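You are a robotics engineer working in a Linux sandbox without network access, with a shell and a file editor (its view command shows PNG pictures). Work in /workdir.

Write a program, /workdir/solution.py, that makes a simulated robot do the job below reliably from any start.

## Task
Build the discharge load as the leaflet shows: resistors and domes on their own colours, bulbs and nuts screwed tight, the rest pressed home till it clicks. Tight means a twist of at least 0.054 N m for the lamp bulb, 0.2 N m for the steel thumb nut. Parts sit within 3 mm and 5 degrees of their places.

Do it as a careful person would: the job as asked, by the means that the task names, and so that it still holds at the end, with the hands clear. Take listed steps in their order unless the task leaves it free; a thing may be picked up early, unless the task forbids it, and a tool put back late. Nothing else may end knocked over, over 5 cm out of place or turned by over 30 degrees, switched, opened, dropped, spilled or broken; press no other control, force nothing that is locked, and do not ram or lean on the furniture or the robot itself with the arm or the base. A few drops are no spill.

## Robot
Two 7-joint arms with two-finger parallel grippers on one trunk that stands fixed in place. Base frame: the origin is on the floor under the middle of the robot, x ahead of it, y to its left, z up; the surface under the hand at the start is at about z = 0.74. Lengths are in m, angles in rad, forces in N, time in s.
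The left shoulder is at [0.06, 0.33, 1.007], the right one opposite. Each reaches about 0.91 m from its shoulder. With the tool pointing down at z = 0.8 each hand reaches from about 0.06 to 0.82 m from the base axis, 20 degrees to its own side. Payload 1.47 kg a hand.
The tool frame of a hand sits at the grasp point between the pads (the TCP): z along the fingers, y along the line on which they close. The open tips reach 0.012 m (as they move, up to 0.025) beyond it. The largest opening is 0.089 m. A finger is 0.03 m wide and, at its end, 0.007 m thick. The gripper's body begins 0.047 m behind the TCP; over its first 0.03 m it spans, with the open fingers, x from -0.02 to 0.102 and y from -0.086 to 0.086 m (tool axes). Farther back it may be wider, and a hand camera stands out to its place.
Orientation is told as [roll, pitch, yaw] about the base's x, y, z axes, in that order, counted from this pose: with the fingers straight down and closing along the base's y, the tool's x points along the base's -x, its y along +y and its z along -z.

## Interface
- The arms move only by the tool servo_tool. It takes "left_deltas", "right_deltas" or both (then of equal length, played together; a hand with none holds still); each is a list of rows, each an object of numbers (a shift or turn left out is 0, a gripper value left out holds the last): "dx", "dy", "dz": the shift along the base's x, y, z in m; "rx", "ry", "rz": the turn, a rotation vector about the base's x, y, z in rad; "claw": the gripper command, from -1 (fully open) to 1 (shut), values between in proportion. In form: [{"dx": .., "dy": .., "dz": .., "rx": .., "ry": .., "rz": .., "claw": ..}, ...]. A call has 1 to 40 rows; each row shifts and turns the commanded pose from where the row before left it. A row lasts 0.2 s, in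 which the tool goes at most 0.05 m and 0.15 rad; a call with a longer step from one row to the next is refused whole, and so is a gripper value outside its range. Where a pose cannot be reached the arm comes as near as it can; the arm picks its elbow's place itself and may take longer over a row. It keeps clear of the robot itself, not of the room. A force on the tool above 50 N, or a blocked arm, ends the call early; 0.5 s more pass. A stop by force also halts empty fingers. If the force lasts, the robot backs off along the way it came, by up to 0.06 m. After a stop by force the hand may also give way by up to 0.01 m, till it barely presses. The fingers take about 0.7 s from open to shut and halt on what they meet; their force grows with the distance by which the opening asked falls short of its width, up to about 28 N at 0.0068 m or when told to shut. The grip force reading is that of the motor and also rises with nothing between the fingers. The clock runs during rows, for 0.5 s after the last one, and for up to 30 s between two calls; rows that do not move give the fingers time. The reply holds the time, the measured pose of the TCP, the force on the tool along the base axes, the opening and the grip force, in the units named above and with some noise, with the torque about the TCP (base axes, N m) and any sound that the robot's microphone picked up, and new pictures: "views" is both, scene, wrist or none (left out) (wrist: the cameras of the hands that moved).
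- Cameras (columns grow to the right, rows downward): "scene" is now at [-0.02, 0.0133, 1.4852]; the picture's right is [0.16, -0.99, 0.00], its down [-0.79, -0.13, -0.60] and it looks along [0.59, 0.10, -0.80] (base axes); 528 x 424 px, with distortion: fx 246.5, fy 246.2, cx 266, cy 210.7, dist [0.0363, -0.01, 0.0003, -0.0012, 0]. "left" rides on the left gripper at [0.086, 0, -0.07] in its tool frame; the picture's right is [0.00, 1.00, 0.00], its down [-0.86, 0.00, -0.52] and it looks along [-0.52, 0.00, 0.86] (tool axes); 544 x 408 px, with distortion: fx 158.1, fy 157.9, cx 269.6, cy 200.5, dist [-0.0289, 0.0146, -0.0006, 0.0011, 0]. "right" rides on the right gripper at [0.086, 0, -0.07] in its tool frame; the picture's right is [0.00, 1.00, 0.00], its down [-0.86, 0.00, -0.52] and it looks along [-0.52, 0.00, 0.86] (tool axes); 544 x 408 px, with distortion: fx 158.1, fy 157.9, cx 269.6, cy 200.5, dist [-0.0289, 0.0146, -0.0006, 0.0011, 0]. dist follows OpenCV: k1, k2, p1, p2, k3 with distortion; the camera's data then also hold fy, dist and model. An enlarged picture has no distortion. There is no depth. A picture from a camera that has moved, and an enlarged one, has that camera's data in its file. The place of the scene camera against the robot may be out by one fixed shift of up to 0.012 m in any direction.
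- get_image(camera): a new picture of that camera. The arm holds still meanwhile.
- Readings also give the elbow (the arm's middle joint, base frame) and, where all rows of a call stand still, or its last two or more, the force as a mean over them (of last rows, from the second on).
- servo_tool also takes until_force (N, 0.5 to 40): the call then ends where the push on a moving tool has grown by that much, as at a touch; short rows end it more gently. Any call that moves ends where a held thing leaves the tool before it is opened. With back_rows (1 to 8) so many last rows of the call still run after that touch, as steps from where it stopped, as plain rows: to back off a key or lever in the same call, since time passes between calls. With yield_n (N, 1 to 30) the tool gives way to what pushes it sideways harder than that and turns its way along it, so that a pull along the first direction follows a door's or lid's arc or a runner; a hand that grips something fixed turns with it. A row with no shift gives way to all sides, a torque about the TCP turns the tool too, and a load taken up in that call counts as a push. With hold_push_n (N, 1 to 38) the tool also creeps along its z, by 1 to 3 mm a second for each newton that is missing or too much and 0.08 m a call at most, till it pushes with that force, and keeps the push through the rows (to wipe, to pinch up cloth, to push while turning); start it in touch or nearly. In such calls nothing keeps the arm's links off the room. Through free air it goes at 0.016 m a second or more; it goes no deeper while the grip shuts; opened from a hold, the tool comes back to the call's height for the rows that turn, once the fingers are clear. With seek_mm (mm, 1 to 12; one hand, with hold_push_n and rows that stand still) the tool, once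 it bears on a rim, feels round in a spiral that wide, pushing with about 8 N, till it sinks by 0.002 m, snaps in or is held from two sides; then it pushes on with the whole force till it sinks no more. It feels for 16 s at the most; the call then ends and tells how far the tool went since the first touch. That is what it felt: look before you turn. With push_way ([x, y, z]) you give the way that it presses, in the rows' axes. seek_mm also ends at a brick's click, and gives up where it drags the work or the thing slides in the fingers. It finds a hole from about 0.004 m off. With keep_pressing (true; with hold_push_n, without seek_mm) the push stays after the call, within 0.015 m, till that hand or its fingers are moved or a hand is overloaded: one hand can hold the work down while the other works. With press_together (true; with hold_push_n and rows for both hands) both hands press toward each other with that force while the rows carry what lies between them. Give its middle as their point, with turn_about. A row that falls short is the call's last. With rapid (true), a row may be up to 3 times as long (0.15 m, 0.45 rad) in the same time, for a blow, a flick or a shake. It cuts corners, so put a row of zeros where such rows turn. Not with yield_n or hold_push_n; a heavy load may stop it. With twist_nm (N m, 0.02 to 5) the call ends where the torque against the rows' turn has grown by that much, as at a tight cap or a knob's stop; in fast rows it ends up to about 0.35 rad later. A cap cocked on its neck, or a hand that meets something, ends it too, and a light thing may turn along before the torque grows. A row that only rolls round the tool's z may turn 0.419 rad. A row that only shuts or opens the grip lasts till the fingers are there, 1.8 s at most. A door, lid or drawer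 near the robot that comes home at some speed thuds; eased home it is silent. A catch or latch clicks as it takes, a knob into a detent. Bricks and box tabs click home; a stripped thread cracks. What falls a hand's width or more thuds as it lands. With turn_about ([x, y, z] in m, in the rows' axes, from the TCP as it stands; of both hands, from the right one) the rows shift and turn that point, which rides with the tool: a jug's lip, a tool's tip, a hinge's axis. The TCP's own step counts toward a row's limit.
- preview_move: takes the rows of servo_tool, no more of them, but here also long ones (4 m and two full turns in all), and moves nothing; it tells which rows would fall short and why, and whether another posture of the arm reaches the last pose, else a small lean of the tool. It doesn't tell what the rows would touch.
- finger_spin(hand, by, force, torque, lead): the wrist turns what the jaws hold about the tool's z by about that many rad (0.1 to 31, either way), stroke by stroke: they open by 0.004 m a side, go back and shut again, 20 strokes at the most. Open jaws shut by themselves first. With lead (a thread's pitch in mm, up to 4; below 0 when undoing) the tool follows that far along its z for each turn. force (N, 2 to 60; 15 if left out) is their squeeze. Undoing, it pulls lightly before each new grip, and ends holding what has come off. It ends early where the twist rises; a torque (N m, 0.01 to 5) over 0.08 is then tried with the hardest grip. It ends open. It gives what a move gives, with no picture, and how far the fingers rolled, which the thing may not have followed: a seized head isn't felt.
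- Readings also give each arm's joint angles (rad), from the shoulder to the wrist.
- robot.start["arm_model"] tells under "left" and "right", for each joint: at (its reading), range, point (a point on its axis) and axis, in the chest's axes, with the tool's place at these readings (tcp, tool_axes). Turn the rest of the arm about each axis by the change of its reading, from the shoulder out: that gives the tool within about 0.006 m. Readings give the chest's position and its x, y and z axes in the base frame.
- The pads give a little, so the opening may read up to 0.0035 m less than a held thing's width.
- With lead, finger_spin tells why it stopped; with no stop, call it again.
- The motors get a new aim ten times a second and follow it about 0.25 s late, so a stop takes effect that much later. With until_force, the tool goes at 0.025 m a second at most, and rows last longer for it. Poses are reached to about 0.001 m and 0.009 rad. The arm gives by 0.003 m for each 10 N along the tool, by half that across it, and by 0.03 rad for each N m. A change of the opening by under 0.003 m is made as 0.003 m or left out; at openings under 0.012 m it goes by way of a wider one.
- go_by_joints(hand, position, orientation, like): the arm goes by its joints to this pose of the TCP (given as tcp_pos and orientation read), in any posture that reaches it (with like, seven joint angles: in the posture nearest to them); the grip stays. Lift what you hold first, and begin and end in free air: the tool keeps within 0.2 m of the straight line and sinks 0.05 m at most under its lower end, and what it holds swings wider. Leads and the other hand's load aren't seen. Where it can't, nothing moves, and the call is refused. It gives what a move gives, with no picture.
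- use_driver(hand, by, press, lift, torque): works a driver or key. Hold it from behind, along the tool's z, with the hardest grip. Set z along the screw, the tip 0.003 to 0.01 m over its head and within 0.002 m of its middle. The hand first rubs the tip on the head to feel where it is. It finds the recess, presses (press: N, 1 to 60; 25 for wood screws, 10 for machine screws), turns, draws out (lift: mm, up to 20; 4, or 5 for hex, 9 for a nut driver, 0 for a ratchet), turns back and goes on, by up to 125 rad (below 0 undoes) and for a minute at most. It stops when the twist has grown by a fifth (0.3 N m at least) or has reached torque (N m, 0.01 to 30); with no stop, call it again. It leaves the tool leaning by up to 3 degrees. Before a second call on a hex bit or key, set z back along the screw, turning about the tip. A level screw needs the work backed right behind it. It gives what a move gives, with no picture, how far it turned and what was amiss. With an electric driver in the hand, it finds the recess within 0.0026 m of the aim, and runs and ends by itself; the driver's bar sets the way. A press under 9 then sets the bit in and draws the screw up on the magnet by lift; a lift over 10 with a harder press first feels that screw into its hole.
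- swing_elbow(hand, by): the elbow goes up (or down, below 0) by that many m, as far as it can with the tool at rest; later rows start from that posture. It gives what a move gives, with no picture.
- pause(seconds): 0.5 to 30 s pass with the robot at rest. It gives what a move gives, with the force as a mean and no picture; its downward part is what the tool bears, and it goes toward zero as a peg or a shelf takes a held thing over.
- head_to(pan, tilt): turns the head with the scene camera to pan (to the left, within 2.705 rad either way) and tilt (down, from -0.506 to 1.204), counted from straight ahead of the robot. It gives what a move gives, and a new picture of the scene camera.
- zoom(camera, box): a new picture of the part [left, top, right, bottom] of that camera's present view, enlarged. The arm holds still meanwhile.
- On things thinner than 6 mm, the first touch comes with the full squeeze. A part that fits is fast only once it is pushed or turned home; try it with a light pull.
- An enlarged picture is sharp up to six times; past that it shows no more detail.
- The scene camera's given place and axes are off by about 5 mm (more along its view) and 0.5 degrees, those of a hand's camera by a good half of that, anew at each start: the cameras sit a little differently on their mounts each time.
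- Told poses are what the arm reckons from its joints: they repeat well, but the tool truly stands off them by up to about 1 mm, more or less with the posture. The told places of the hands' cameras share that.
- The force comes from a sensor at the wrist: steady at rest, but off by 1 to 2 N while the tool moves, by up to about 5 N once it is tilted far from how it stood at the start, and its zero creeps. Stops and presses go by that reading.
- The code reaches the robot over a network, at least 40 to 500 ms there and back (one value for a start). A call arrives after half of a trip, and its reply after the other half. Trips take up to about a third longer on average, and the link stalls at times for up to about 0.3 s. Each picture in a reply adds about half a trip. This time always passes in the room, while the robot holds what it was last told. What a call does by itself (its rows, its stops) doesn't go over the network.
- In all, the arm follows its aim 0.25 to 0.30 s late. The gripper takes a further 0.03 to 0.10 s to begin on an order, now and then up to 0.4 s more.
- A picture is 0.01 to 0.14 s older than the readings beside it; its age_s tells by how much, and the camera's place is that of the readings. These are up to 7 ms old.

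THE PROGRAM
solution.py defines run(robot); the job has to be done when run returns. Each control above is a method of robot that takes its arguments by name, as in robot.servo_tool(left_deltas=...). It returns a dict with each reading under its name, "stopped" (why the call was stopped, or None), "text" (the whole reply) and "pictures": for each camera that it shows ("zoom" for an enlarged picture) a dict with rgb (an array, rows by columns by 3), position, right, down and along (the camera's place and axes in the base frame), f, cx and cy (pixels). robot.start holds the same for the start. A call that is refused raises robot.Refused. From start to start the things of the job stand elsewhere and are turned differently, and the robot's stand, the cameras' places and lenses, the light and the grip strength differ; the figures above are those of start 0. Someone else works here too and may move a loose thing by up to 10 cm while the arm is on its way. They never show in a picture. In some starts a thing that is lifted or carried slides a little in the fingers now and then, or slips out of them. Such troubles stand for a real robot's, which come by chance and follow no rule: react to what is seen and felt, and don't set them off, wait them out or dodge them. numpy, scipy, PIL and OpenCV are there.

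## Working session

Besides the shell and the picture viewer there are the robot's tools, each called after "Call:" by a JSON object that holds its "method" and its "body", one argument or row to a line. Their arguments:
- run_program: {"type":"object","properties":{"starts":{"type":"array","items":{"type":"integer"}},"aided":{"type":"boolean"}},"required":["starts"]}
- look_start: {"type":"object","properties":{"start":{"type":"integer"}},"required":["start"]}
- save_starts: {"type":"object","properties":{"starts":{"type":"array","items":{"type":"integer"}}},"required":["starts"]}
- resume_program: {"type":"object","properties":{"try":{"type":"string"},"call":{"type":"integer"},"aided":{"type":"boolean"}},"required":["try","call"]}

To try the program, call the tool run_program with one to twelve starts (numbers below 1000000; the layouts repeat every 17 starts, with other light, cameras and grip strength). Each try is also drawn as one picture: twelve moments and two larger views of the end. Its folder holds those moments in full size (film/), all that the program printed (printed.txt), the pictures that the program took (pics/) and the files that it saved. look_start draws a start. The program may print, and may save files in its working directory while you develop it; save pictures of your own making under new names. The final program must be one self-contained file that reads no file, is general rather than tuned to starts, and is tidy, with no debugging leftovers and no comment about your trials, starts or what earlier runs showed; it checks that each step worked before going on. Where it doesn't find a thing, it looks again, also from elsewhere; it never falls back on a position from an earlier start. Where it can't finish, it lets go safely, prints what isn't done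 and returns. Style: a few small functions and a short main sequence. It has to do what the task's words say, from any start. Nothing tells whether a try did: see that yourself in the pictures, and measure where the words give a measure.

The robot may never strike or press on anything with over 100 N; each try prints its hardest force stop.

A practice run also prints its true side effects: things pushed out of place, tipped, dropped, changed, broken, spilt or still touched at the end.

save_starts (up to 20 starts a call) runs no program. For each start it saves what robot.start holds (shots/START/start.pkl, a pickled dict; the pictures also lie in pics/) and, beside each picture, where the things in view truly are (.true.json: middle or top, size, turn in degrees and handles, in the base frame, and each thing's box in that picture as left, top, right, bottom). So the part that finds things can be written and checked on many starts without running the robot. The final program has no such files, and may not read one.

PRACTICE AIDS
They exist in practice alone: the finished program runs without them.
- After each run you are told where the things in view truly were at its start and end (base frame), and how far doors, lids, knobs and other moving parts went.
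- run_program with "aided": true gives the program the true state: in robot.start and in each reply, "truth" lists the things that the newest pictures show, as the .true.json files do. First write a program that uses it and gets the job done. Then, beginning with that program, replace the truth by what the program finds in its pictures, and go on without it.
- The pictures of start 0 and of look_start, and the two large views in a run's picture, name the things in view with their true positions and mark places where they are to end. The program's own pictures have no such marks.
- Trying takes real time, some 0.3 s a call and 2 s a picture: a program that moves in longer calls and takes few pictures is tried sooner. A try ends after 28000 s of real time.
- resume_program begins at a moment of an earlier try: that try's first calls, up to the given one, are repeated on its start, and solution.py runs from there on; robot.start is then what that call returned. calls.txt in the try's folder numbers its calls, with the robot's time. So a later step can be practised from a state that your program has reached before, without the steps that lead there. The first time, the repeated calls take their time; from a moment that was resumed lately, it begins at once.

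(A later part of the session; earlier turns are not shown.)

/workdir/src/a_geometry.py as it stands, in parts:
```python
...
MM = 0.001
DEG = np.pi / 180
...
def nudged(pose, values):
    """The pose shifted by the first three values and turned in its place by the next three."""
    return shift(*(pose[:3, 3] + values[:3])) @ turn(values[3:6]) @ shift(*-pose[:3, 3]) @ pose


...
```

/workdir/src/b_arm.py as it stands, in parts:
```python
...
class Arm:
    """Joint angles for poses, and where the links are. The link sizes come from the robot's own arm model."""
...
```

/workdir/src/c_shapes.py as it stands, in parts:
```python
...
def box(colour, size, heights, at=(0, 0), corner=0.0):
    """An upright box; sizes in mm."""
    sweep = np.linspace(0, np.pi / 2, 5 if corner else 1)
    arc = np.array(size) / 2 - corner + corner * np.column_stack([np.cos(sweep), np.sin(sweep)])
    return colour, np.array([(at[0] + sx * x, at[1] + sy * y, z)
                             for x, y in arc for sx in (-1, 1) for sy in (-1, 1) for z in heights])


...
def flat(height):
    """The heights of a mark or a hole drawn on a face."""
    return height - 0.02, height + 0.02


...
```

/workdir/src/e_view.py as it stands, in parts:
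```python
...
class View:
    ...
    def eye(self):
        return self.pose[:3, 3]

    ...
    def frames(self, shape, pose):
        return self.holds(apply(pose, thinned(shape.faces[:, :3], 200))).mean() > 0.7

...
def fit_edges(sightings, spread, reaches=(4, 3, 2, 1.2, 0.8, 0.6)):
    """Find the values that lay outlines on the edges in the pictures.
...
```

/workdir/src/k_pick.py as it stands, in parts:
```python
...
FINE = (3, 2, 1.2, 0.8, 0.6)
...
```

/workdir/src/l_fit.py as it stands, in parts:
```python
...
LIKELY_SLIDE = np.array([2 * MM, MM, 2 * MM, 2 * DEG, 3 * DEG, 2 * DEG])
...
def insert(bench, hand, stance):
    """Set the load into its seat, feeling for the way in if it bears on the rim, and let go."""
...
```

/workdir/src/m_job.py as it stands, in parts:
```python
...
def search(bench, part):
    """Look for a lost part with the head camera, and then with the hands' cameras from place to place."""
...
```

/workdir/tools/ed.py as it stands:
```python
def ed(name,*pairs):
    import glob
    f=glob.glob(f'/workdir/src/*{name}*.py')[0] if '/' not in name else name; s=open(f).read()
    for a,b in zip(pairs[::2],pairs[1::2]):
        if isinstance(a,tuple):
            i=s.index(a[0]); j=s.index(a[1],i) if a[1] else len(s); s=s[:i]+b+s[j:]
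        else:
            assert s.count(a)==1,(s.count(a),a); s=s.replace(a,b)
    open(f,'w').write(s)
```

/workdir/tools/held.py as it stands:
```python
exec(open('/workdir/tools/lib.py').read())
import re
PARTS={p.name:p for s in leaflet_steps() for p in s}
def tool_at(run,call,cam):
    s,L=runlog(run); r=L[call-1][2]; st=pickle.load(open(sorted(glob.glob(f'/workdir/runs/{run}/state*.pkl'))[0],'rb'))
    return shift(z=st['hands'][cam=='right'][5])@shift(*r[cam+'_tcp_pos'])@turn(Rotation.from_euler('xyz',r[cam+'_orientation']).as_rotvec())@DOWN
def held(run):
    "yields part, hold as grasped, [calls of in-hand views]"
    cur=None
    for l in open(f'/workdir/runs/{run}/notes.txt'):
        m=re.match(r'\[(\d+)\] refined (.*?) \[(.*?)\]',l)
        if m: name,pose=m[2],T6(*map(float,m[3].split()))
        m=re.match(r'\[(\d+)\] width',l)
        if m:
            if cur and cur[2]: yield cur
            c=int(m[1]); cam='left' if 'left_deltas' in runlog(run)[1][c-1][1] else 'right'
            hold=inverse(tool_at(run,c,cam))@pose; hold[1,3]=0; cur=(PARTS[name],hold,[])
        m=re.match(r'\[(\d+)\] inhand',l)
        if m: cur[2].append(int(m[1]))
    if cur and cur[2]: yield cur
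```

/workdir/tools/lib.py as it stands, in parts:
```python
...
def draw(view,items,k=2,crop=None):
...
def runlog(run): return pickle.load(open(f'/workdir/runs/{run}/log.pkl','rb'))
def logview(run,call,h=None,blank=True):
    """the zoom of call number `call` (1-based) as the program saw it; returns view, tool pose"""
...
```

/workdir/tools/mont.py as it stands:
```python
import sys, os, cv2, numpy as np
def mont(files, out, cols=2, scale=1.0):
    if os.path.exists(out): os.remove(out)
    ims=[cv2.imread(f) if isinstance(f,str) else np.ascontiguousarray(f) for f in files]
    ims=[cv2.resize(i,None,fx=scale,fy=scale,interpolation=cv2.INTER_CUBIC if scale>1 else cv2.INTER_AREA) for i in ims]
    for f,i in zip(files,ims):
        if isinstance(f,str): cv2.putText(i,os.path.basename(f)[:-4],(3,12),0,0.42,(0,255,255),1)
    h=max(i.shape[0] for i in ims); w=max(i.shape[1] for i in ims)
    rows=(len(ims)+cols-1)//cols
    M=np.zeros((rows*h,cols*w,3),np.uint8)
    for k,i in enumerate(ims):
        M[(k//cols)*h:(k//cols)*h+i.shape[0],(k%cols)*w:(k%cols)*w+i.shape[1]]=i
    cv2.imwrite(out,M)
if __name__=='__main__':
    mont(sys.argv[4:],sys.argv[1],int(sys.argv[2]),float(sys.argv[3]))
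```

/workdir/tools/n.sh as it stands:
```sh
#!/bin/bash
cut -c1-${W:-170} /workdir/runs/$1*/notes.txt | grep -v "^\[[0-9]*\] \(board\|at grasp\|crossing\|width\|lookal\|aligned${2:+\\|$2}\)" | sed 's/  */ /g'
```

```bash
cd /workdir; tools/n.sh 015_start51
```

```text
[63] lost ['stand']
[63] ===== relay 7
[63] plan relay seat 4.0 r w28+3.0 tilt -30/60 skew 0.00 hold [-5. 0. 34.]
[70] plan relay seat 4.1 r w28+3.0 tilt 40/-53 skew 0.03 hold [ 1. 0. 36.]
[75] refined relay [ 627.1 -118.4 761.5 84.9 33.8 35.3] [0.55 0.67 0.66 0.66 0.66 0.34 0.66 0.52 0.29 0.45]
[75] plan relay seat 3.5 r w28+3.0 tilt -29/60 skew -0.01 hold [-9. 0. 28.]
[83] refined relay [ 626.3 -117.3 761.1 85.3 34.8 34.9] [0.24 0.7 0.68 0.56 0.68 0.3 0.64 0.49 0.15 0.39]
[83] plan relay seat 3.5 r w28+3.0 tilt -30/60 skew -0.00 hold [-9. 0. 28.]
[90] inhand [-2.2 0.3 0.5 0.2 -1.5 0.2] 0.6018 0.5421 TRUE mb nut d=[ 98.1 -42.5 -83. ] tilt 0 yaw -144.0 own 2
[93] inhand [-0.7 0.1 -0.7 0.2 -3. 0.1] 0.5706 0.5348 TRUE mb nut d=[ 98.5 -41.9 -55.9] tilt 0 yaw -144.0 own 2
[95] touch [-0.4 0.3 8.4 -0. -0.2 -0.1] [0. 0.1 0.3] [0.02 0.01 0.06] 0.028 |
[96] press [-0.3 -0.2 3.8 0.5 -0.3 0.1] [-1.2 0.4 1. ] [0.03 0.07 0.01] 0.028 |
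[104] inspect [-0.1 -0.1 6.5 -0.3 -1.1 0.4] 0.5679 TRUE mb nut d=[ 98.4 -43.1 -44.4] tilt 0 yaw -144.0 own 1
[106] above [ 0.1 -0.1 6.3 -0. 0.2 -0. ] [ 0.2 -0.1 0.2] [0.03 0.03 0. ] 0.01 |
[107] stopped: servo_tool stopped in row 15 (right hand): the force on the tool passed its limit at 50 N (the readings are from after the stop); the commanded pose is now
[107] heard: servo_tool snap
[107] top press [ 1.1 1.7 0.8 1. -1.3 0.1] [-0.5 -0.3 0.9] [ 0.05 0.03 -0.01] 0.01 | heard=snap
[111] inspect [-0.1 -0.1 0.8 -0.5 -1. 0.2] 0.6588 TRUE mb nut d=[ 98.4 -43.1 -38.6] tilt 0 yaw -144.0 own 1
[111] ===== link plug 8
[111] plan link plug seat 4.5 r w32+3.0 tilt -38/53 skew 0.00 hold [-2. 0. 34.]
[122] refined link plug [ 422. -137.9 745.1 12.1 88.8 -12.1] [0.84 0.76]
[122] plan link plug aside 1.1 r w32+3.0 tilt 1/1 skew -0.00 hold [-8. 0. 22.]
[129] refined link plug [ 424.2 -138.7 745.9 12.2 90.2 -11.9] [0.75 0.74]
[129] plan link plug aside 1.0 r w32+3.0 tilt -1/-1 skew -0.00 hold [-4. -0. 22.]
[139] ===== link plug 9
[139] plan link plug aside 1.0 r w32+3.0 tilt 0/0 skew 0.00 hold [ 8. 0. 22.]
[150] refined link plug [329.1 -9. 746.3 92.8 47.7 -93.7] [0.7 0.7]
[150] plan link plug aside 1.0 r w32+3.0 tilt -2/-2 skew 0.02 hold [ 8. 0. 22.]
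[160] ===== link plug 8
[160] plan link plug seat 4.6 r w32+3.0 tilt -45/45 skew -0.00 hold [-2. 0. 35.]
[172] refined link plug [350.7 100.4 746.2 1.6 -89.1 0.9] [0.72 0.68]
[172] plan link plug seat 4.7 r w32+3.0 tilt -44/45 skew 0.01 hold [-2. 0. 35.]
[184] inhand [ 2.7 0. -0.2 0.2 4.3 -0.2] 0.8986 0.7543 TRUE k plug d=[-1.4 -0.1 -0.7] tilt 1 yaw 91.0 own 4
[187] inhand [ 2.7 0. -0.4 0.1 4.4 -0.1] 0.7912 0.6777 TRUE k plug d=[-1.2 0.7 -0.6] tilt 5 yaw 90.0 own 0
[189] touch [ 0. 0.1 16.3 0.1 0.1 0. ] [0.2 0.1 0.3] [-0.04 -0.02 -0.02] 0.032 |
[190] stopped: servo_tool stopped in row 3 (right hand): it sank and bears again, or is held from two sides; the commanded pose is now the measured one
[190] seek [-8.2 2.9 0.9 -0.2 -0.9 -1.6] [-0.4 -0.5 1.2] [ 0. -0.04 0. ] 0.032 | first touch=[-0.0087, 0.0033, -0.0156]
[192] REFUSED go_by_joints it found no way there; nothing moved
[193] REFUSED go_by_joints it found no way there; nothing moved
[194] REFUSED go_by_joints it found no way there; nothing moved
[194] TROUBLE the right arm has no free way
[194] ===== link plug 9
[194] plan link plug seat 5.1 r w32+3.0 tilt -45/45 skew -0.00 hold [-2. 0. 35.]
[202] REFUSED go_by_joints it found no way there; nothing moved
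[203] REFUSED go_by_joints it found no way there; nothing moved
[206] REFUSED go_by_joints it found no way there; nothing moved
[207] REFUSED go_by_joints it found no way there; nothing moved
[209] REFUSED go_by_joints it found no way there; nothing moved
[220] refined link plug [ 382.1 -150.3 746.1 -126.3 2.1 127.5] [0.82 0.76]
[220] plan link plug seat 5.1 r w32+3.0 tilt -44/45 skew -0.01 hold [-2. 0. 35.]
[232] inhand [ 2.8 -0. -0.4 -0.1 4.4 0.1] 0.8699 0.6995 TRUE k plug d=[-1.5 -0.7 -0.6] tilt 1 yaw 90.0 own 4
[235] inhand [ 3.8 0. -2.5 -0.1 3.3 0.1] 0.8585 0.7167 TRUE k plug d=[-1.3 -0. -2.6] tilt 5 yaw 90.0 own 1
[237] touch [ 1.2 0.9 15.2 0.2 -0.4 0. ] [1. 0.6 0. ] [ 0. -0.12 -0.01] 0.032 |
[238] stopped: servo_tool stopped in row 3 (right hand): it sank and bears again, or is held from two sides; the commanded pose is now the measured one
[238] seek [ 0.7 1.6 7.6 -0.2 -1.1 0.4] [1.1 0. 0.8] [-0.01 -0.06 0.01] 0.032 | first touch=[-0.0007, 0.0007, -0.0054]
[239] press [ 0.7 1.6 6.2 0.2 -1.3 0.2] [-1.8 -2.4 1.9] [-0.04 -0.05 0.09] 0.032 |
[247] inspect [-0. 0.1 4.1 -0.9 0.2 0.1] 0.6769 TRUE k plug d=[-0.4 0.7 0.8] tilt 1 yaw 90.0 own 1
[249] above [ 0.2 -0.1 4.9 -0.1 -0.2 -179.8] [-1. -0.4 2.4] [-0.07 0.03 0.01] 0.0144 |
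[250] heard: servo_tool snap
[250] top press [ -0.3 -1.8 -0.1 0.5 0.2 -179.9] [-2.7 -1.4 4.1] [-0.06 0.03 -0.01] 0.0144 | heard=snap
[254] inspect [ 0. 0. -0.5 -0.1 0.1 0. ] 0.7302 TRUE k plug d=[-0.4 0.9 0.1] tilt 0 yaw 90.0 own 0
[254] ===== link plug 8
[264] plan link plug aside 1.1 r w32+3.0 tilt 2/2 skew 0.02 hold [ 4. 0. 22.]
[276] refined link plug [412.2 115.1 746.4 62.7 72.9 -62.3] [0.76 0.72]
[276] plan link plug aside 0.9 r w32+3.0 tilt -0/-0 skew 0.01 hold [ 8. -0. 22.]
[284] ===== link plug 8
[284] plan link plug aside 0.9 r w32+3.0 tilt 0/0 skew 0.00 hold [ 8. -0. 22.]
[295] refined link plug [ 350.7 58.9 746.2 127.4 0.6 -127. ] [0.69 0.66]
[295] plan link plug aside 0.9 r w32+3.0 tilt 0/0 skew -0.00 hold [ 8. 0. 22.]
[303] ===== link plug 8
[303] plan link plug aside 0.9 r w32+3.0 tilt 0/0 skew 0.00 hold [ 8. 0. 22.]
[314] refined link plug [ 350.4 60. 745.9 -126.8 -0.5 127.7] [0.69 0.66]
[314] plan link plug aside 1.0 r w32+3.0 tilt -1/-1 skew -0.00 hold [ 8. 0. 22.]
[322] ===== link plug 8
[322] plan link plug push 5.6 r w0+0.0 tilt 0/0 skew 0.00 hold [ 0. -10. 21.] stroke [-35. -19.3 0. ]
[333] refined link plug [ 350.3 59.1 746.1 -126.9 0.5 127.1] [0.64 0.61 0.62 0.62 0.62 0.48 0.63 0.61 0.61 0.61]
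[333] plan link plug push 5.6 r w0+0.0 tilt 0/0 skew 0.00 hold [ -0. -10. 21.] stroke [-35.3 -18.9 0. ]
[337] ===== link plug 8
[337] plan link plug seat 12.0 r w32+3.0 tilt -22/68 skew 0.00 hold [-23. 0. 35.]
[343] plan link plug seat 11.9 r w32+3.0 tilt -23/68 skew 0.00 hold [-23. 0. 35.]
[348] refined link plug [ 322.8 56.7 746. -117.9 19.9 115.3] [0.72 0.69]
[348] plan link plug aside 1.0 r w32+3.0 tilt 1/1 skew -0.01 hold [ 4. 0. 22.]
[353] refined link plug [ 322.2 56.1 746.5 -117.1 20.5 115.7] [0.66 0.65 0.65 0.56 0.65 0.56 0.5 0.65 0.64 0.54]
[361] ===== link plug 8
[361] plan link plug seat 6.1 r w32+3.0 tilt 68/-22 skew -0.00 hold [-9. 0. 29.]
[374] refined link plug [ 390. 59.3 745.9 -128.1 -0.8 126.1] [0.69 0.67]
[374] plan link plug seat 6.5 r w32+3.0 tilt 68/-22 skew -0.01 hold [-9. -0. 32.]
[384] TROUBLE the right arm has no free way
[386] real time 549.2177 in calls 455.1322
```

```bash
cd /workdir && tools/n.sh 015_start58 "plan\|refined" | head -70; cat > tmp/h1.py <<'E'
exec(open('/workdir/tools/held.py').read())
ims=[]
for run in ('015_start51','015_start58'):
  for part,hold,calls in held(run):
    if 'plug' not in part.name: continue
    for c in calls[:1]:
        view,T=logview(run,c)
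        ims+=[draw(view,[(part.shape,T@hold)],3,(520,300))]
for c in (247,254,220,216):
    view,T=logview('015_start51',c); ims.append(cv2.getRectSubPix(draw(view,[],2),(520,300),(544,408)))
mont(ims,'/workdir/tmp/m.png',3)
E
python tmp/h1.py; grep -o '"link plug[^}]*' shots/0/pics/000_scene.true.json
```

```text
[61] lost ['stand']
[61] ===== relay 7
[80] REFUSED go_by_joints it found no way there; nothing moved
[85] inhand [-0.7 -0.1 2.4 -0.1 5. -0.1] 0.6756 0.4603 TRUE e fuse d=[ 32.6 -184.3 -82.3] tilt 32 yaw 85.0 own 5
[88] inhand [-0.5 -0.1 2.3 -0.2 5. -0.1] 0.6768 0.5063 TRUE e fuse d=[ 32.4 -182.3 -52.8] tilt 32 yaw 85.0 own 0
[90] touch [ 0.7 -0.6 9.5 0.1 0.1 0.1] [ 0. 0.4 -0.1] [-0.05 -0.02 0. ] 0.028 |
[91] press [ 0.5 -1.3 8.9 0.7 -0.1 0.3] [-2. -1. 0.9] [-0.16 0.13 0.01] 0.028 |
[99] inspect [-0. -0.1 10.1 0.2 -0. 0.1] 0.5872 TRUE e fuse d=[ 32.1 -182.4 -46.2] tilt 32 yaw 85.0 own 0
[101] above [ 0.3 0.7 11. 0.2 -0.2 -0.1] [-0.1 0.3 1.9] [0. 0.08 0.01] 0.0092 |
[102] heard: servo_tool snap
[102] top press [-0.7 1.3 1.1 0.5 -1.8 -0.2] [-2.4 0.6 4.5] [-0.07 0.12 -0.02] 0.0065 | heard=snap
[106] inspect [-0. -0.1 -0.1 0.8 -0.1 0.1] 0.7035 TRUE e fuse d=[ 31.9 -182.7 -36.3] tilt 32 yaw 85.0 own 1
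[106] ===== link plug 8
[128] ===== link plug 9
[151] ===== link plug 8
[174] inhand [ 3. -0. -0.2 0.1 4.1 -0.1] 0.902 0.7736 TRUE k plug d=[-2.6 0.4 1.6] tilt 1 yaw 90.0 own 4
[177] inhand [ 2.9 -0. -0.3 0.1 4.2 -0.1] 0.8853 0.7742 TRUE k plug d=[-2. 0.1 1.4] tilt 5 yaw 90.0 own 0
[179] touch [ 0.5 -0. 14.6 -0. -0.1 -0.1] [ 0.3 -0.2 0.7] [0.01 0.05 0.02] 0.032 |
[180] stopped: servo_tool stopped in row 3 (right hand): it sank and bears again, or is held from two sides; the commanded pose is now the measured one
[180] seek [ 2.9 -0.7 8.5 0.1 -1.3 -0.4] [ 1.1 -0.1 1.5] [0.05 0. 0.04] 0.032 | first touch=[0.0023, -0.0009, -0.0064]
[181] press [ 2.5 -0.5 3.1 0.4 -3.1 -0.3] [-0.1 -0.5 0.1] [ 0. -0.02 0.07] 0.032 |
[188] inspect [-0.1 -0.1 4.2 0.6 0.6 0.1] 0.691 TRUE k plug d=[-0.9 -0.1 0.9] tilt 1 yaw 90.0 own 1
[190] above [ 0.4 0.2 4.6 -0.2 -0.4 179.9] [-0.2 -0.3 2. ] [0.03 0.06 0.01] 0.014 |
[191] stopped: servo_tool stopped in row 11 (right hand): the force on the tool passed its limit at 50 N (the readings are from after the stop); the commanded pose is now
[191] heard: servo_tool snap
[191] top press [ -0.5 0.7 0.1 -0.6 -0.5 179.9] [-1.5 -0.2 2.7] [-0.05 0.07 0. ] 0.014 | heard=snap
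[195] inspect [-0. 0. -0.1 -0.1 0.8 0.2] 0.7378 TRUE k plug d=[-0.9 -0.3 0.2] tilt 0 yaw 90.0 own 1
[195] ===== link plug 9
[219] inhand [ 2.8 -0. -0.3 0. 4.3 -0. ] 0.8881 0.7551 TRUE k plug d=[-2.1 0.6 1.5] tilt 1 yaw 90.0 own 4
[222] inhand [ 2.9 -0. -0.3 0. 4.2 -0.1] 0.8805 0.7651 TRUE k plug d=[-2. 0.5 1.2] tilt 4 yaw 90.0 own 0
[224] touch [ 0.1 0.2 14.1 0.2 -0.2 -0.1] [ 0.6 -0.7 0.2] [0.05 0.04 0.06] 0.032 |
[225] press [ 0.9 0.6 13.8 0.1 -1.1 -0.3] [ 0.3 -0.6 0.6] [0.06 0.04 0.06] 0.032 |
[232] inspect [ 0. 0. 2. -0. 0.3 0.1] 0.2787 TRUE k plug d=[11. -0.5 6.8] tilt 49 yaw 90.0 own 0
[232] TROUBLE it is not in its seat
[232] ===== link plug 9
[241] TROUBLE it is no longer where it was
[241] ===== link plug 9
[266] TROUBLE it is no longer where it was
[266] ===== link plug 9
[291] TROUBLE it is no longer where it was
[291] ===== link plug 9
[316] TROUBLE it is no longer where it was
[316] ===== link plug 9
[341] TROUBLE it is no longer where it was
[341] ===== link plug 9
[366] TROUBLE it is no longer where it was
[368] real time 497.2515 in calls 411.0671
"link plug", "centre": [0.329, -0.008, 0.746], "size": [0.032, 0.013, 0.04], "yaw": -34.0, "tilt": 90, "foot_top_z": [0.74, 0.753], "box": [283, 255, 297, 268]
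"link plug", "centre": [0.424, -0.138, 0.746], "size": [0.032, 0.013, 0.04], "yaw": 75.0, "tilt": 90, "foot_top_z": [0.74, 0.753], "box": [325, 235, 336, 247]
```

View /workdir/tmp/m.png

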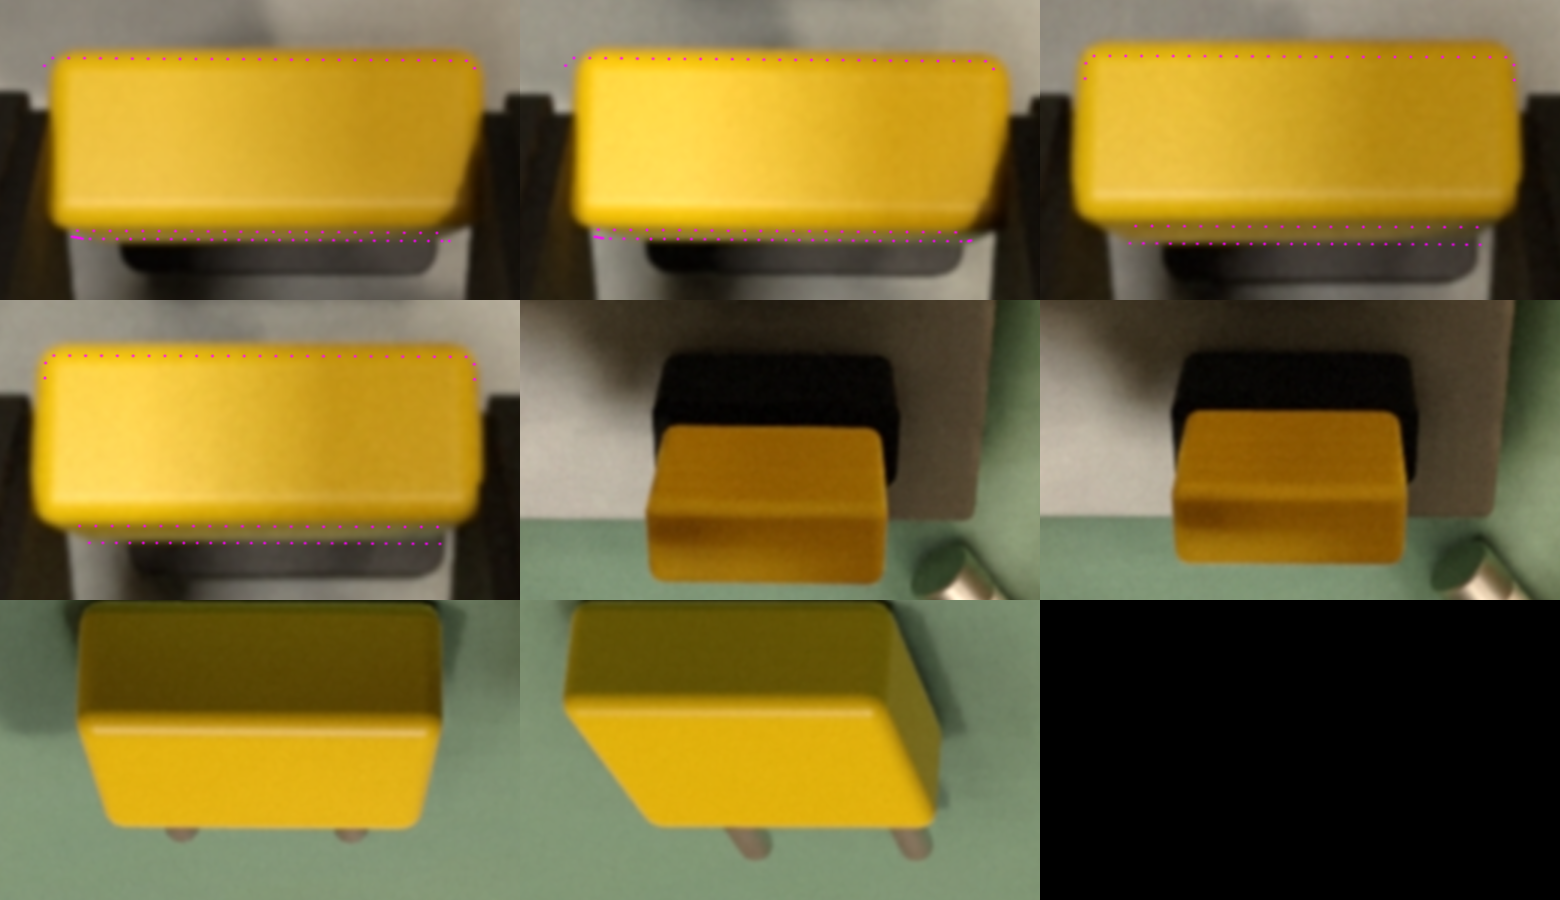

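```bash
cd /workdir && python - <<'E'
import sys; sys.path.insert(0,'tools')
from ed import ed
ed('c_shapes','def lathe','''def bevelled(colour, size, heights, bevel):
    """An upright box with all its edges taken off."""
    (length, width), (low, high) = size, heights
    return colour, np.vstack([box(colour, (length - 2 * x, width - 2 * y), (low + z, high - z))[1]
                              for x, y, z in bevel * (1 - np.eye(3))])


def lathe''')
ed('d_kit','box("yellow", (12.4, 31.6), (-3.8, 19.8))','bevelled("yellow", (13, 32), (-4, 20), 1.1)','(-19.8, -3.8), (0, s * 9.5)','(-19.8, -4), (0, s * 9.5)','box("black", (27.7, 27.7), (-8.5, 20.4)), box("steel", (4, 22), flat(20.4))','bevelled("black", (28, 28), (-8.5, 20.5), 0.7), box("steel", (4, 22), flat(20.5))')
E
cat tools/ba.py tools/cases.py | head -90
cat > tmp/h1.py <<'E'
exec(open('/workdir/tools/held.py').read())
ims=[]
for run in sys.argv[2:]:
  for part,hold,calls in held(run):
    if not re.search(sys.argv[1],part.name): continue
    for c in calls[:2]:
        view,T=logview(run,c); fits=[]
        for slide in itertools.product((0, -3 * MM, 3 * MM), [0], (0, -3 * MM, 3 * MM), [0], (0, -4 * DEG, 4 * DEG), [0]):
            v,(s,)=fit_edges(lambda v:[(view,part.shape,T@nudged(hold,slide+v))],LIKELY_SLIDE/3,FINE); v=v+slide
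            fits.append((s-0.02*np.sum((v/LIKELY_SLIDE)**2),s,np.r_[v[:3]/MM,v[3:]/DEG][[0,2,4]].round(1),nudged(hold,v)))
        b=max(fits,key=first)
        print(run[:3],run[-2:],c,part.name,round(fits[0][1],2),fits[0][2],round(b[1],2),b[2])
        if c==calls[0]: ims+=[draw(view,[(part.shape,T@fits[0][3])],2,(390,420))]
mont(ims,'/workdir/tmp/m.png',4)
E
python tmp/h1.py "plug|relay" 012_start51 012_start58 015_start51 015_start58
```

```text
from lib import *
class PShape(Shape):
    @staticmethod
    def edge_samples(hull, step):
        rows=[]
        for face,(corners,others) in enumerate(zip(hull.simplices,hull.neighbors)):
            for k,other in enumerate(others):
                first,second=hull.equations[[face,other],:3]; ia,ib=np.delete(corners,k); a,b=hull.points[[ia,ib]]; L=np.linalg.norm(b-a)
                if other>face and first@second<0.9999 and L>0.3*MM:
                    c=int(np.ceil(L/step)); rows+=[[*(a+(b-a)*(i+.5)/c),*(b-a)/L,*first,*second,ia,ib,(i+.5)/c] for i in range(c)]
        return np.array(rows)
class P(dict):
    __getattr__=dict.__getitem__
def ba(build,params,sight,spread,reaches,step=2,pspread=3):
    """sight(values)->[(view,pose)]"""
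    params=P(params); keys=list(params); spread=np.asarray(spread,float); x=np.zeros(len(spread)); p0=np.array([params[k] for k in keys],float); dp=np.zeros(len(keys))
    for reach in reaches:
        params=P(zip(keys,p0+dp*pspread)); sol=build(params); S=PShape(sol,step)
        V=np.concatenate([s[1] for s in sol])*MM; first=np.cumsum([0]+[len(s[1]) for s in sol])
        dV=[np.concatenate([s[1] for s in build(P({**params,k:params[k]+1e-3*pspread}))])*MM-V for k in keys]
        varied=[sight((x+1e-3*e)*spread) for e in np.eye(len(x))]
        J=[];G=[];W=[];sh=[]
        for k,(v,T) in enumerate(sight(x*spread)):
            e=S.outline(apply(inverse(T),v.eye)); e=e[v.shows(apply(T,e[:,:3]))]; pts=e[:,:3]
            if len(e)<5: continue
            px=v.project(apply(T,pts)); nr=unit(v.project(apply(T,pts+e[:,3:6]*1e-4))-px)[:,::-1]*(1,-1)
            scale=v.focal*MM/np.linalg.norm(apply(T,pts.mean(0))-v.eye); w=max(reach*scale,2); gap,clear=v.find_edges(px,nr,w)
            o=first[e[:,-1].astype(int)]; ia=o+e[:,12].astype(int); ib=o+e[:,13].astype(int); t=e[:,14:15]
            mv=[v.project(apply(u[k][1],pts))-px for u in varied]+[v.project(apply(T,pts+d[ia]*(1-t)+d[ib]*t))-px for d in dV]
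            J.append((np.array(mv)*nr).sum(2).T*1e3/w); G.append(gap/w); W.append(clear); sh.append(np.mean(clear*np.exp(-(gap/max(.6*scale,1.2))**2)))
        J,G,W=map(np.concatenate,(J,G,W)); c=np.zeros(J.shape[1])
        for tol in (.8,.5,.35,.35):
            tr=W/(1+((G-J@c)/tol)**2)**2; c=np.linalg.solve(J.T*tr@J+np.eye(len(c)),J.T@(tr*G)-np.r_[x,dp])
        x=x+c[:len(x)]; dp=dp+c[len(x):]
    params=P(zip(keys,p0+dp*pspread))
    print(' '.join(f'{k}={v:.2f}' for k,v in params.items())); print('shares',np.array(sh))
    return params,x*spread
import sys,re; sys.path.insert(0,'/workdir/tools')
from ba import *
def cases(name,runs):
    out=[]
    for run in runs:
        for l in open(f'/workdir/runs/{run}/notes.txt'):
            m=re.match(r'\[(\d+)\] refined (.*?) \[(.*?)\]',l)
            if m and m[2].endswith(name):
                c=int(m[1]); z=zooms(run,c-9,c)
                if len(z)>=4: out.append(([logview(run,z[-3])[0],logview(run,z[-1])[0]],T6(*map(float,m[3].split()))))
    return out
PARTS={p.name:p for s in leaflet_steps() for p in s}
012 51 381 relay 0.59 [-0.3 -0.5 -0.4] 0.59 [-0.3 -0.5 -0.4]
012 51 384 relay 0.64 [-0.3 -0.5 -0.5] 0.64 [-0.3 -0.5 -0.5]
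012 51 423 link plug 0.42 [ 0.9  0.6 -0.8] 0.72 [0.6 3.8 4.7]
012 51 426 link plug 0.48 [ 0.6  0.4 -0.4] 0.88 [0.3 3.4 4.6]
012 51 486 relay 0.57 [-1.1 -0.7  0.6] 0.69 [-0.5 -3.  -4. ]
012 51 489 relay 0.54 [-0.9 -0.5  0.5] 0.66 [-0.3 -3.  -4. ]
012 58 376 relay 0.58 [-0.5 -0.5  0. ] 0.58 [-0.5 -0.5  0. ]
012 58 379 relay 0.59 [-0.3 -0.3  0.1] 0.59 [-0.3 -0.3  0.1]
012 58 425 link plug 0.8 [ 0.3  0.2 -0.2] 0.93 [-0.1  3.   4. ]
012 58 428 link plug 0.84 [ 0.1 -0.  -0.3] 0.94 [-0.2  2.8  4. ]
015 51 90 relay 0.56 [-0.6 -0.8 -0.4] 0.56 [-0.6 -0.8 -0.4]
015 51 93 relay 0.52 [-0.2 -0.3 -0.3] 0.52 [-0.2 -0.3 -0.3]
015 51 184 link plug 0.77 [ 0.2  0.2 -0.4] 0.96 [-0.1  3.   4. ]
015 51 187 link plug 0.82 [ 0.2  0.2 -0.2] 0.82 [ 0.2  0.2 -0.2]
015 51 232 link plug 0.57 [ 0.2  0.1 -0.4] 0.91 [-0.8  2.5  1.1]
015 51 235 link plug 0.86 [0.3 0.4 0.3] 0.9 [1.  0.7 3.1]
015 58 85 relay 0.48 [-0.4 -0.3  0.3] 0.48 [-0.4 -0.3  0.3]
015 58 88 relay 0.59 [-0.4 -0.3  0.4] 0.59 [-0.4 -0.3  0.4]
015 58 174 link plug 0.92 [ 0.6  0.3 -0.9] 0.92 [ 0.6  0.3 -0.9]
015 58 177 link plug 0.91 [ 0.5  0.3 -0.7] 0.91 [ 0.5  0.3 -0.7]
015 58 219 link plug 0.84 [ 0.5  0.3 -0.4] 0.94 [ 2.6 -0.   4.2]
015 58 222 link plug 0.82 [ 0.6  0.4 -0.3] 0.93 [2.7 0.1 4.1]
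```

View /workdir/tmp/m.png

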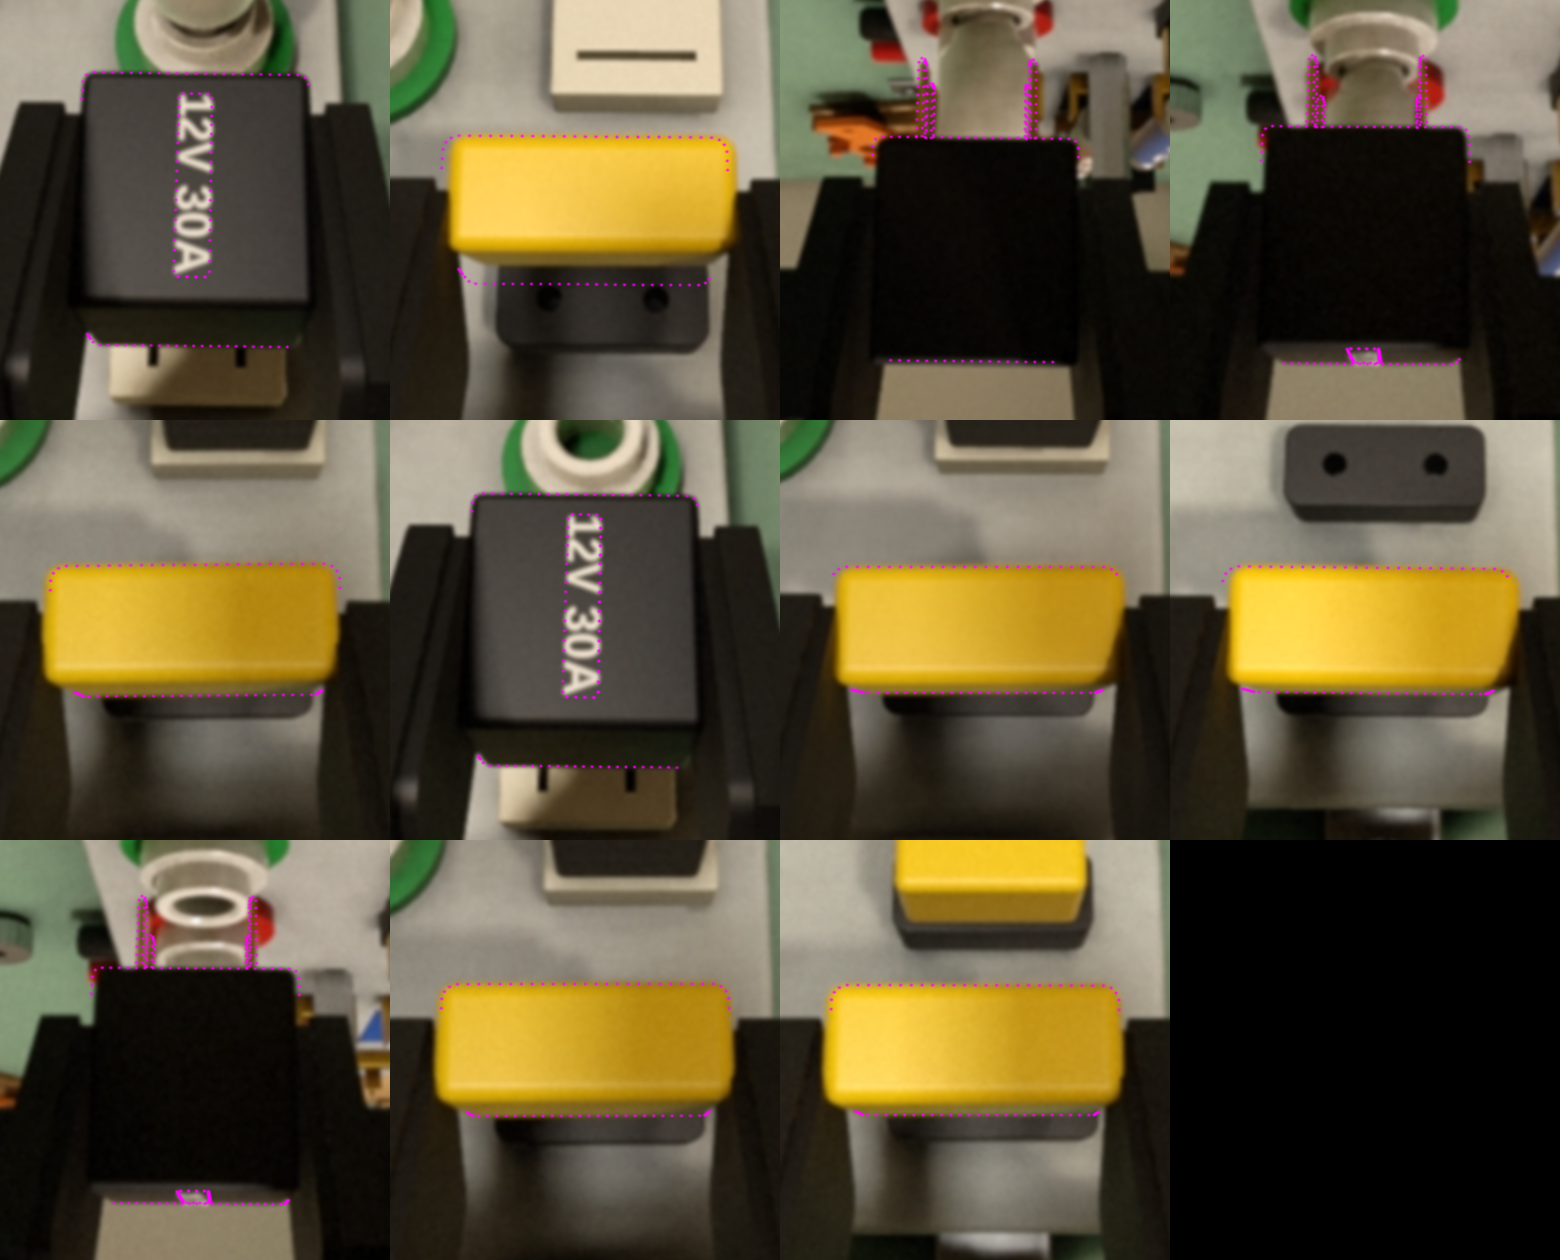

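```bash
cd /workdir && cat > tmp/r1.py <<'E'
exec(open('/workdir/tools/lib.py').read())
import os
for run in sorted(os.listdir('/workdir/runs')):
    if not os.path.exists(f'/workdir/runs/{run}/log.pkl') or run<sys.argv[1]: continue
    s,L=runlog(run); last=s
    for i,(n,kw,r,t) in enumerate(L,1):
        if n=='go_by_joints':
            h=kw['hand']; a=np.array(last[h+'_joint angles']); b=np.array(kw['like']); arm=Arm(s['arm_model'][h],np.array(s['chest position']))
            P=(arm.frames(np.linspace(a,b,20))[:,6]@arm.tool)[:,:3,3]
            if not r: print(run,i,h[0],a,b,'sink',round(min(P[0,2],P[-1,2])-P[:,2].min(),3),P[-1])
            elif np.abs(r[h+'_joint angles']-b).max()>0.25: print(run,i,'OFF',b,r[h+'_joint angles'])
        if 'left_joint angles' in r: last=r
E
python tmp/r1.py 005
```

```text
005_start0 12 OFF [-0.4   0.77  0.07  1.62  1.01  1.47 -2.42] [0.169, 0.616, 0.171, 2.257, 0.77, -0.653, -0.311]
005_start0 33 OFF [ 1.05  0.93  0.23  2.75  1.17 -1.59  0.43] [0.841, 0.417, 0.143, 2.761, 0.058, -0.71, 1.089]
005_start0 50 OFF [ 0.82  0.24  0.03  2.3  -1.11  0.47  1.84] [0.559, 0.483, -0.072, 2.29, -0.555, -0.218, 1.014]
005_start0 52 OFF [ 0.92  1.04  0.49  2.11  1.21 -1.59 -0.2 ] [0.623, 0.485, -0.098, 2.323, -0.344, -0.269, 0.887]
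009_start17 158 r [ 0.4   0.33  0.12  1.88  0.99  0.27 -0.01] [ 0.68  0.36  0.07  1.93  1.42 -0.5  -0.45] sink 0.0 [ 0.64 -0.05  1.  ]
009_start17 356 r [ 0.28  1.11 -0.31  0.59  0.47  0.43  2.19] [ 0.81  0.79 -0.01  0.99 -0.26  1.31  0.01] sink 0.0 [0.58 0.12 0.94]
009_start17 358 r [ 0.44  1.02 -0.14  0.67  0.33  0.58  1.57] [ 0.69  0.93  0.08  0.94 -0.01  1.05  0.61] sink 0.0 [0.61 0.18 0.89]
010_start34 212 OFF [ 0.55  0.01 -0.27  2.18 -0.02  1.02  0.03] [0.269, 0.012, 0.009, 2.183, -0.03, 1.012, 0.042]
010_start34 213 OFF [ 0.94 -0.03 -0.29  2.55  0.03  0.88  0.11] [0.45, -0.03, 0.204, 2.557, 0.045, 0.873, 0.094]
012_start51 496 r [ 0.9   0.36 -0.22  2.12  1.02 -0.04  0.96] [ 1.37  0.33 -0.34  2.41  1.37 -0.62  0.39] sink 0.006 [ 0.47 -0.05  0.88]
012_start51 498 r [ 0.87  0.3  -0.2   2.1   1.05 -0.07  0.96] [ 1.25  0.42 -0.18  2.33  1.5  -0.56  0.21] sink 0.0 [ 0.45 -0.03  0.83]
012_start58 239 OFF [-0.39 -0.02  0.19  2.37 -0.01  0.78 -0.76] [-0.082, -0.017, -0.122, 2.37, -0.012, 0.777, -0.764]
012_start58 419 r [ 0.54  0.29  0.04  2.05  0.48  0.28 -0.57] [ 0.79  0.41 -0.05  2.24  1.33 -0.5  -0.7 ] sink 0.0 [ 0.57 -0.11  0.86]
012_start58 420 r [ 0.54  0.29  0.04  2.05  0.48  0.28 -0.57] [ 0.79  0.41 -0.05  2.24  1.33 -0.5  -0.7 ] sink 0.0 [ 0.57 -0.11  0.86]
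012_start58 465 OFF [-0.06 -0.02  0.78  2.37  0.02  0.79  0.71] [0.206, -0.019, 0.513, 2.368, 0.01, 0.785, 0.719]
015_start51 157 OFF [ 0.09 -0.05  0.44  2.63  0.04  0.55  0.5 ] [0.379, -0.042, 0.147, 2.632, 0.014, 0.557, 0.511]
015_start51 192 r [ 0.63  0.65  0.33  1.73  1.83 -0.76 -1.26] [ 0.48  0.81  0.5   1.44  1.01 -0.04 -0.99] sink 0.0 [0.62 0.22 0.93]
015_start51 193 r [ 0.63  0.65  0.33  1.73  1.83 -0.76 -1.26] [ 0.48  0.81  0.5   1.44  1.01 -0.04 -0.99] sink 0.0 [0.62 0.22 0.93]
015_start51 194 r [ 0.63  0.65  0.33  1.73  1.83 -0.76 -1.26] [ 0.48  0.81  0.5   1.44  1.01 -0.04 -0.99] sink 0.0 [0.62 0.22 0.93]
015_start51 202 r [-0.08 -0.61  0.75  2.85 -2.12 -0.01  0.18] [-0.15 -0.77  0.79  2.9  -2.76 -0.18  0.32] sink 0.003 [ 0.32 -0.22  0.87]
015_start51 203 r [-0.08 -0.61  0.75  2.85 -2.12 -0.01  0.18] [-0.15 -0.77  0.79  2.9  -2.76 -0.18  0.32] sink 0.003 [ 0.32 -0.22  0.87]
015_start51 206 r [-0.11 -0.72  0.72  2.9  -2.47 -0.12  0.14] [-0.15 -0.77  0.79  2.9  -2.76 -0.18  0.32] sink 0.001 [ 0.32 -0.22  0.87]
015_start51 207 r [-0.11 -0.72  0.72  2.9  -2.47 -0.12  0.14] [-0.15 -0.77  0.79  2.9  -2.76 -0.18  0.32] sink 0.001 [ 0.32 -0.22  0.87]
015_start51 209 r [-0.12 -0.75  0.71  2.91 -2.52 -0.14  0.11] [-0.14 -0.76  0.77  2.9  -2.67 -0.16  0.26] sink 0.0 [ 0.33 -0.21  0.87]
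015_start58 80 r [ 0.27  0.7  -0.11  1.76  1.25 -0.35 -0.29] [ 0.18  0.63 -0.04  1.74  1.07  0.13  0.33] sink 0.001 [ 0.76 -0.27  0.85]
```

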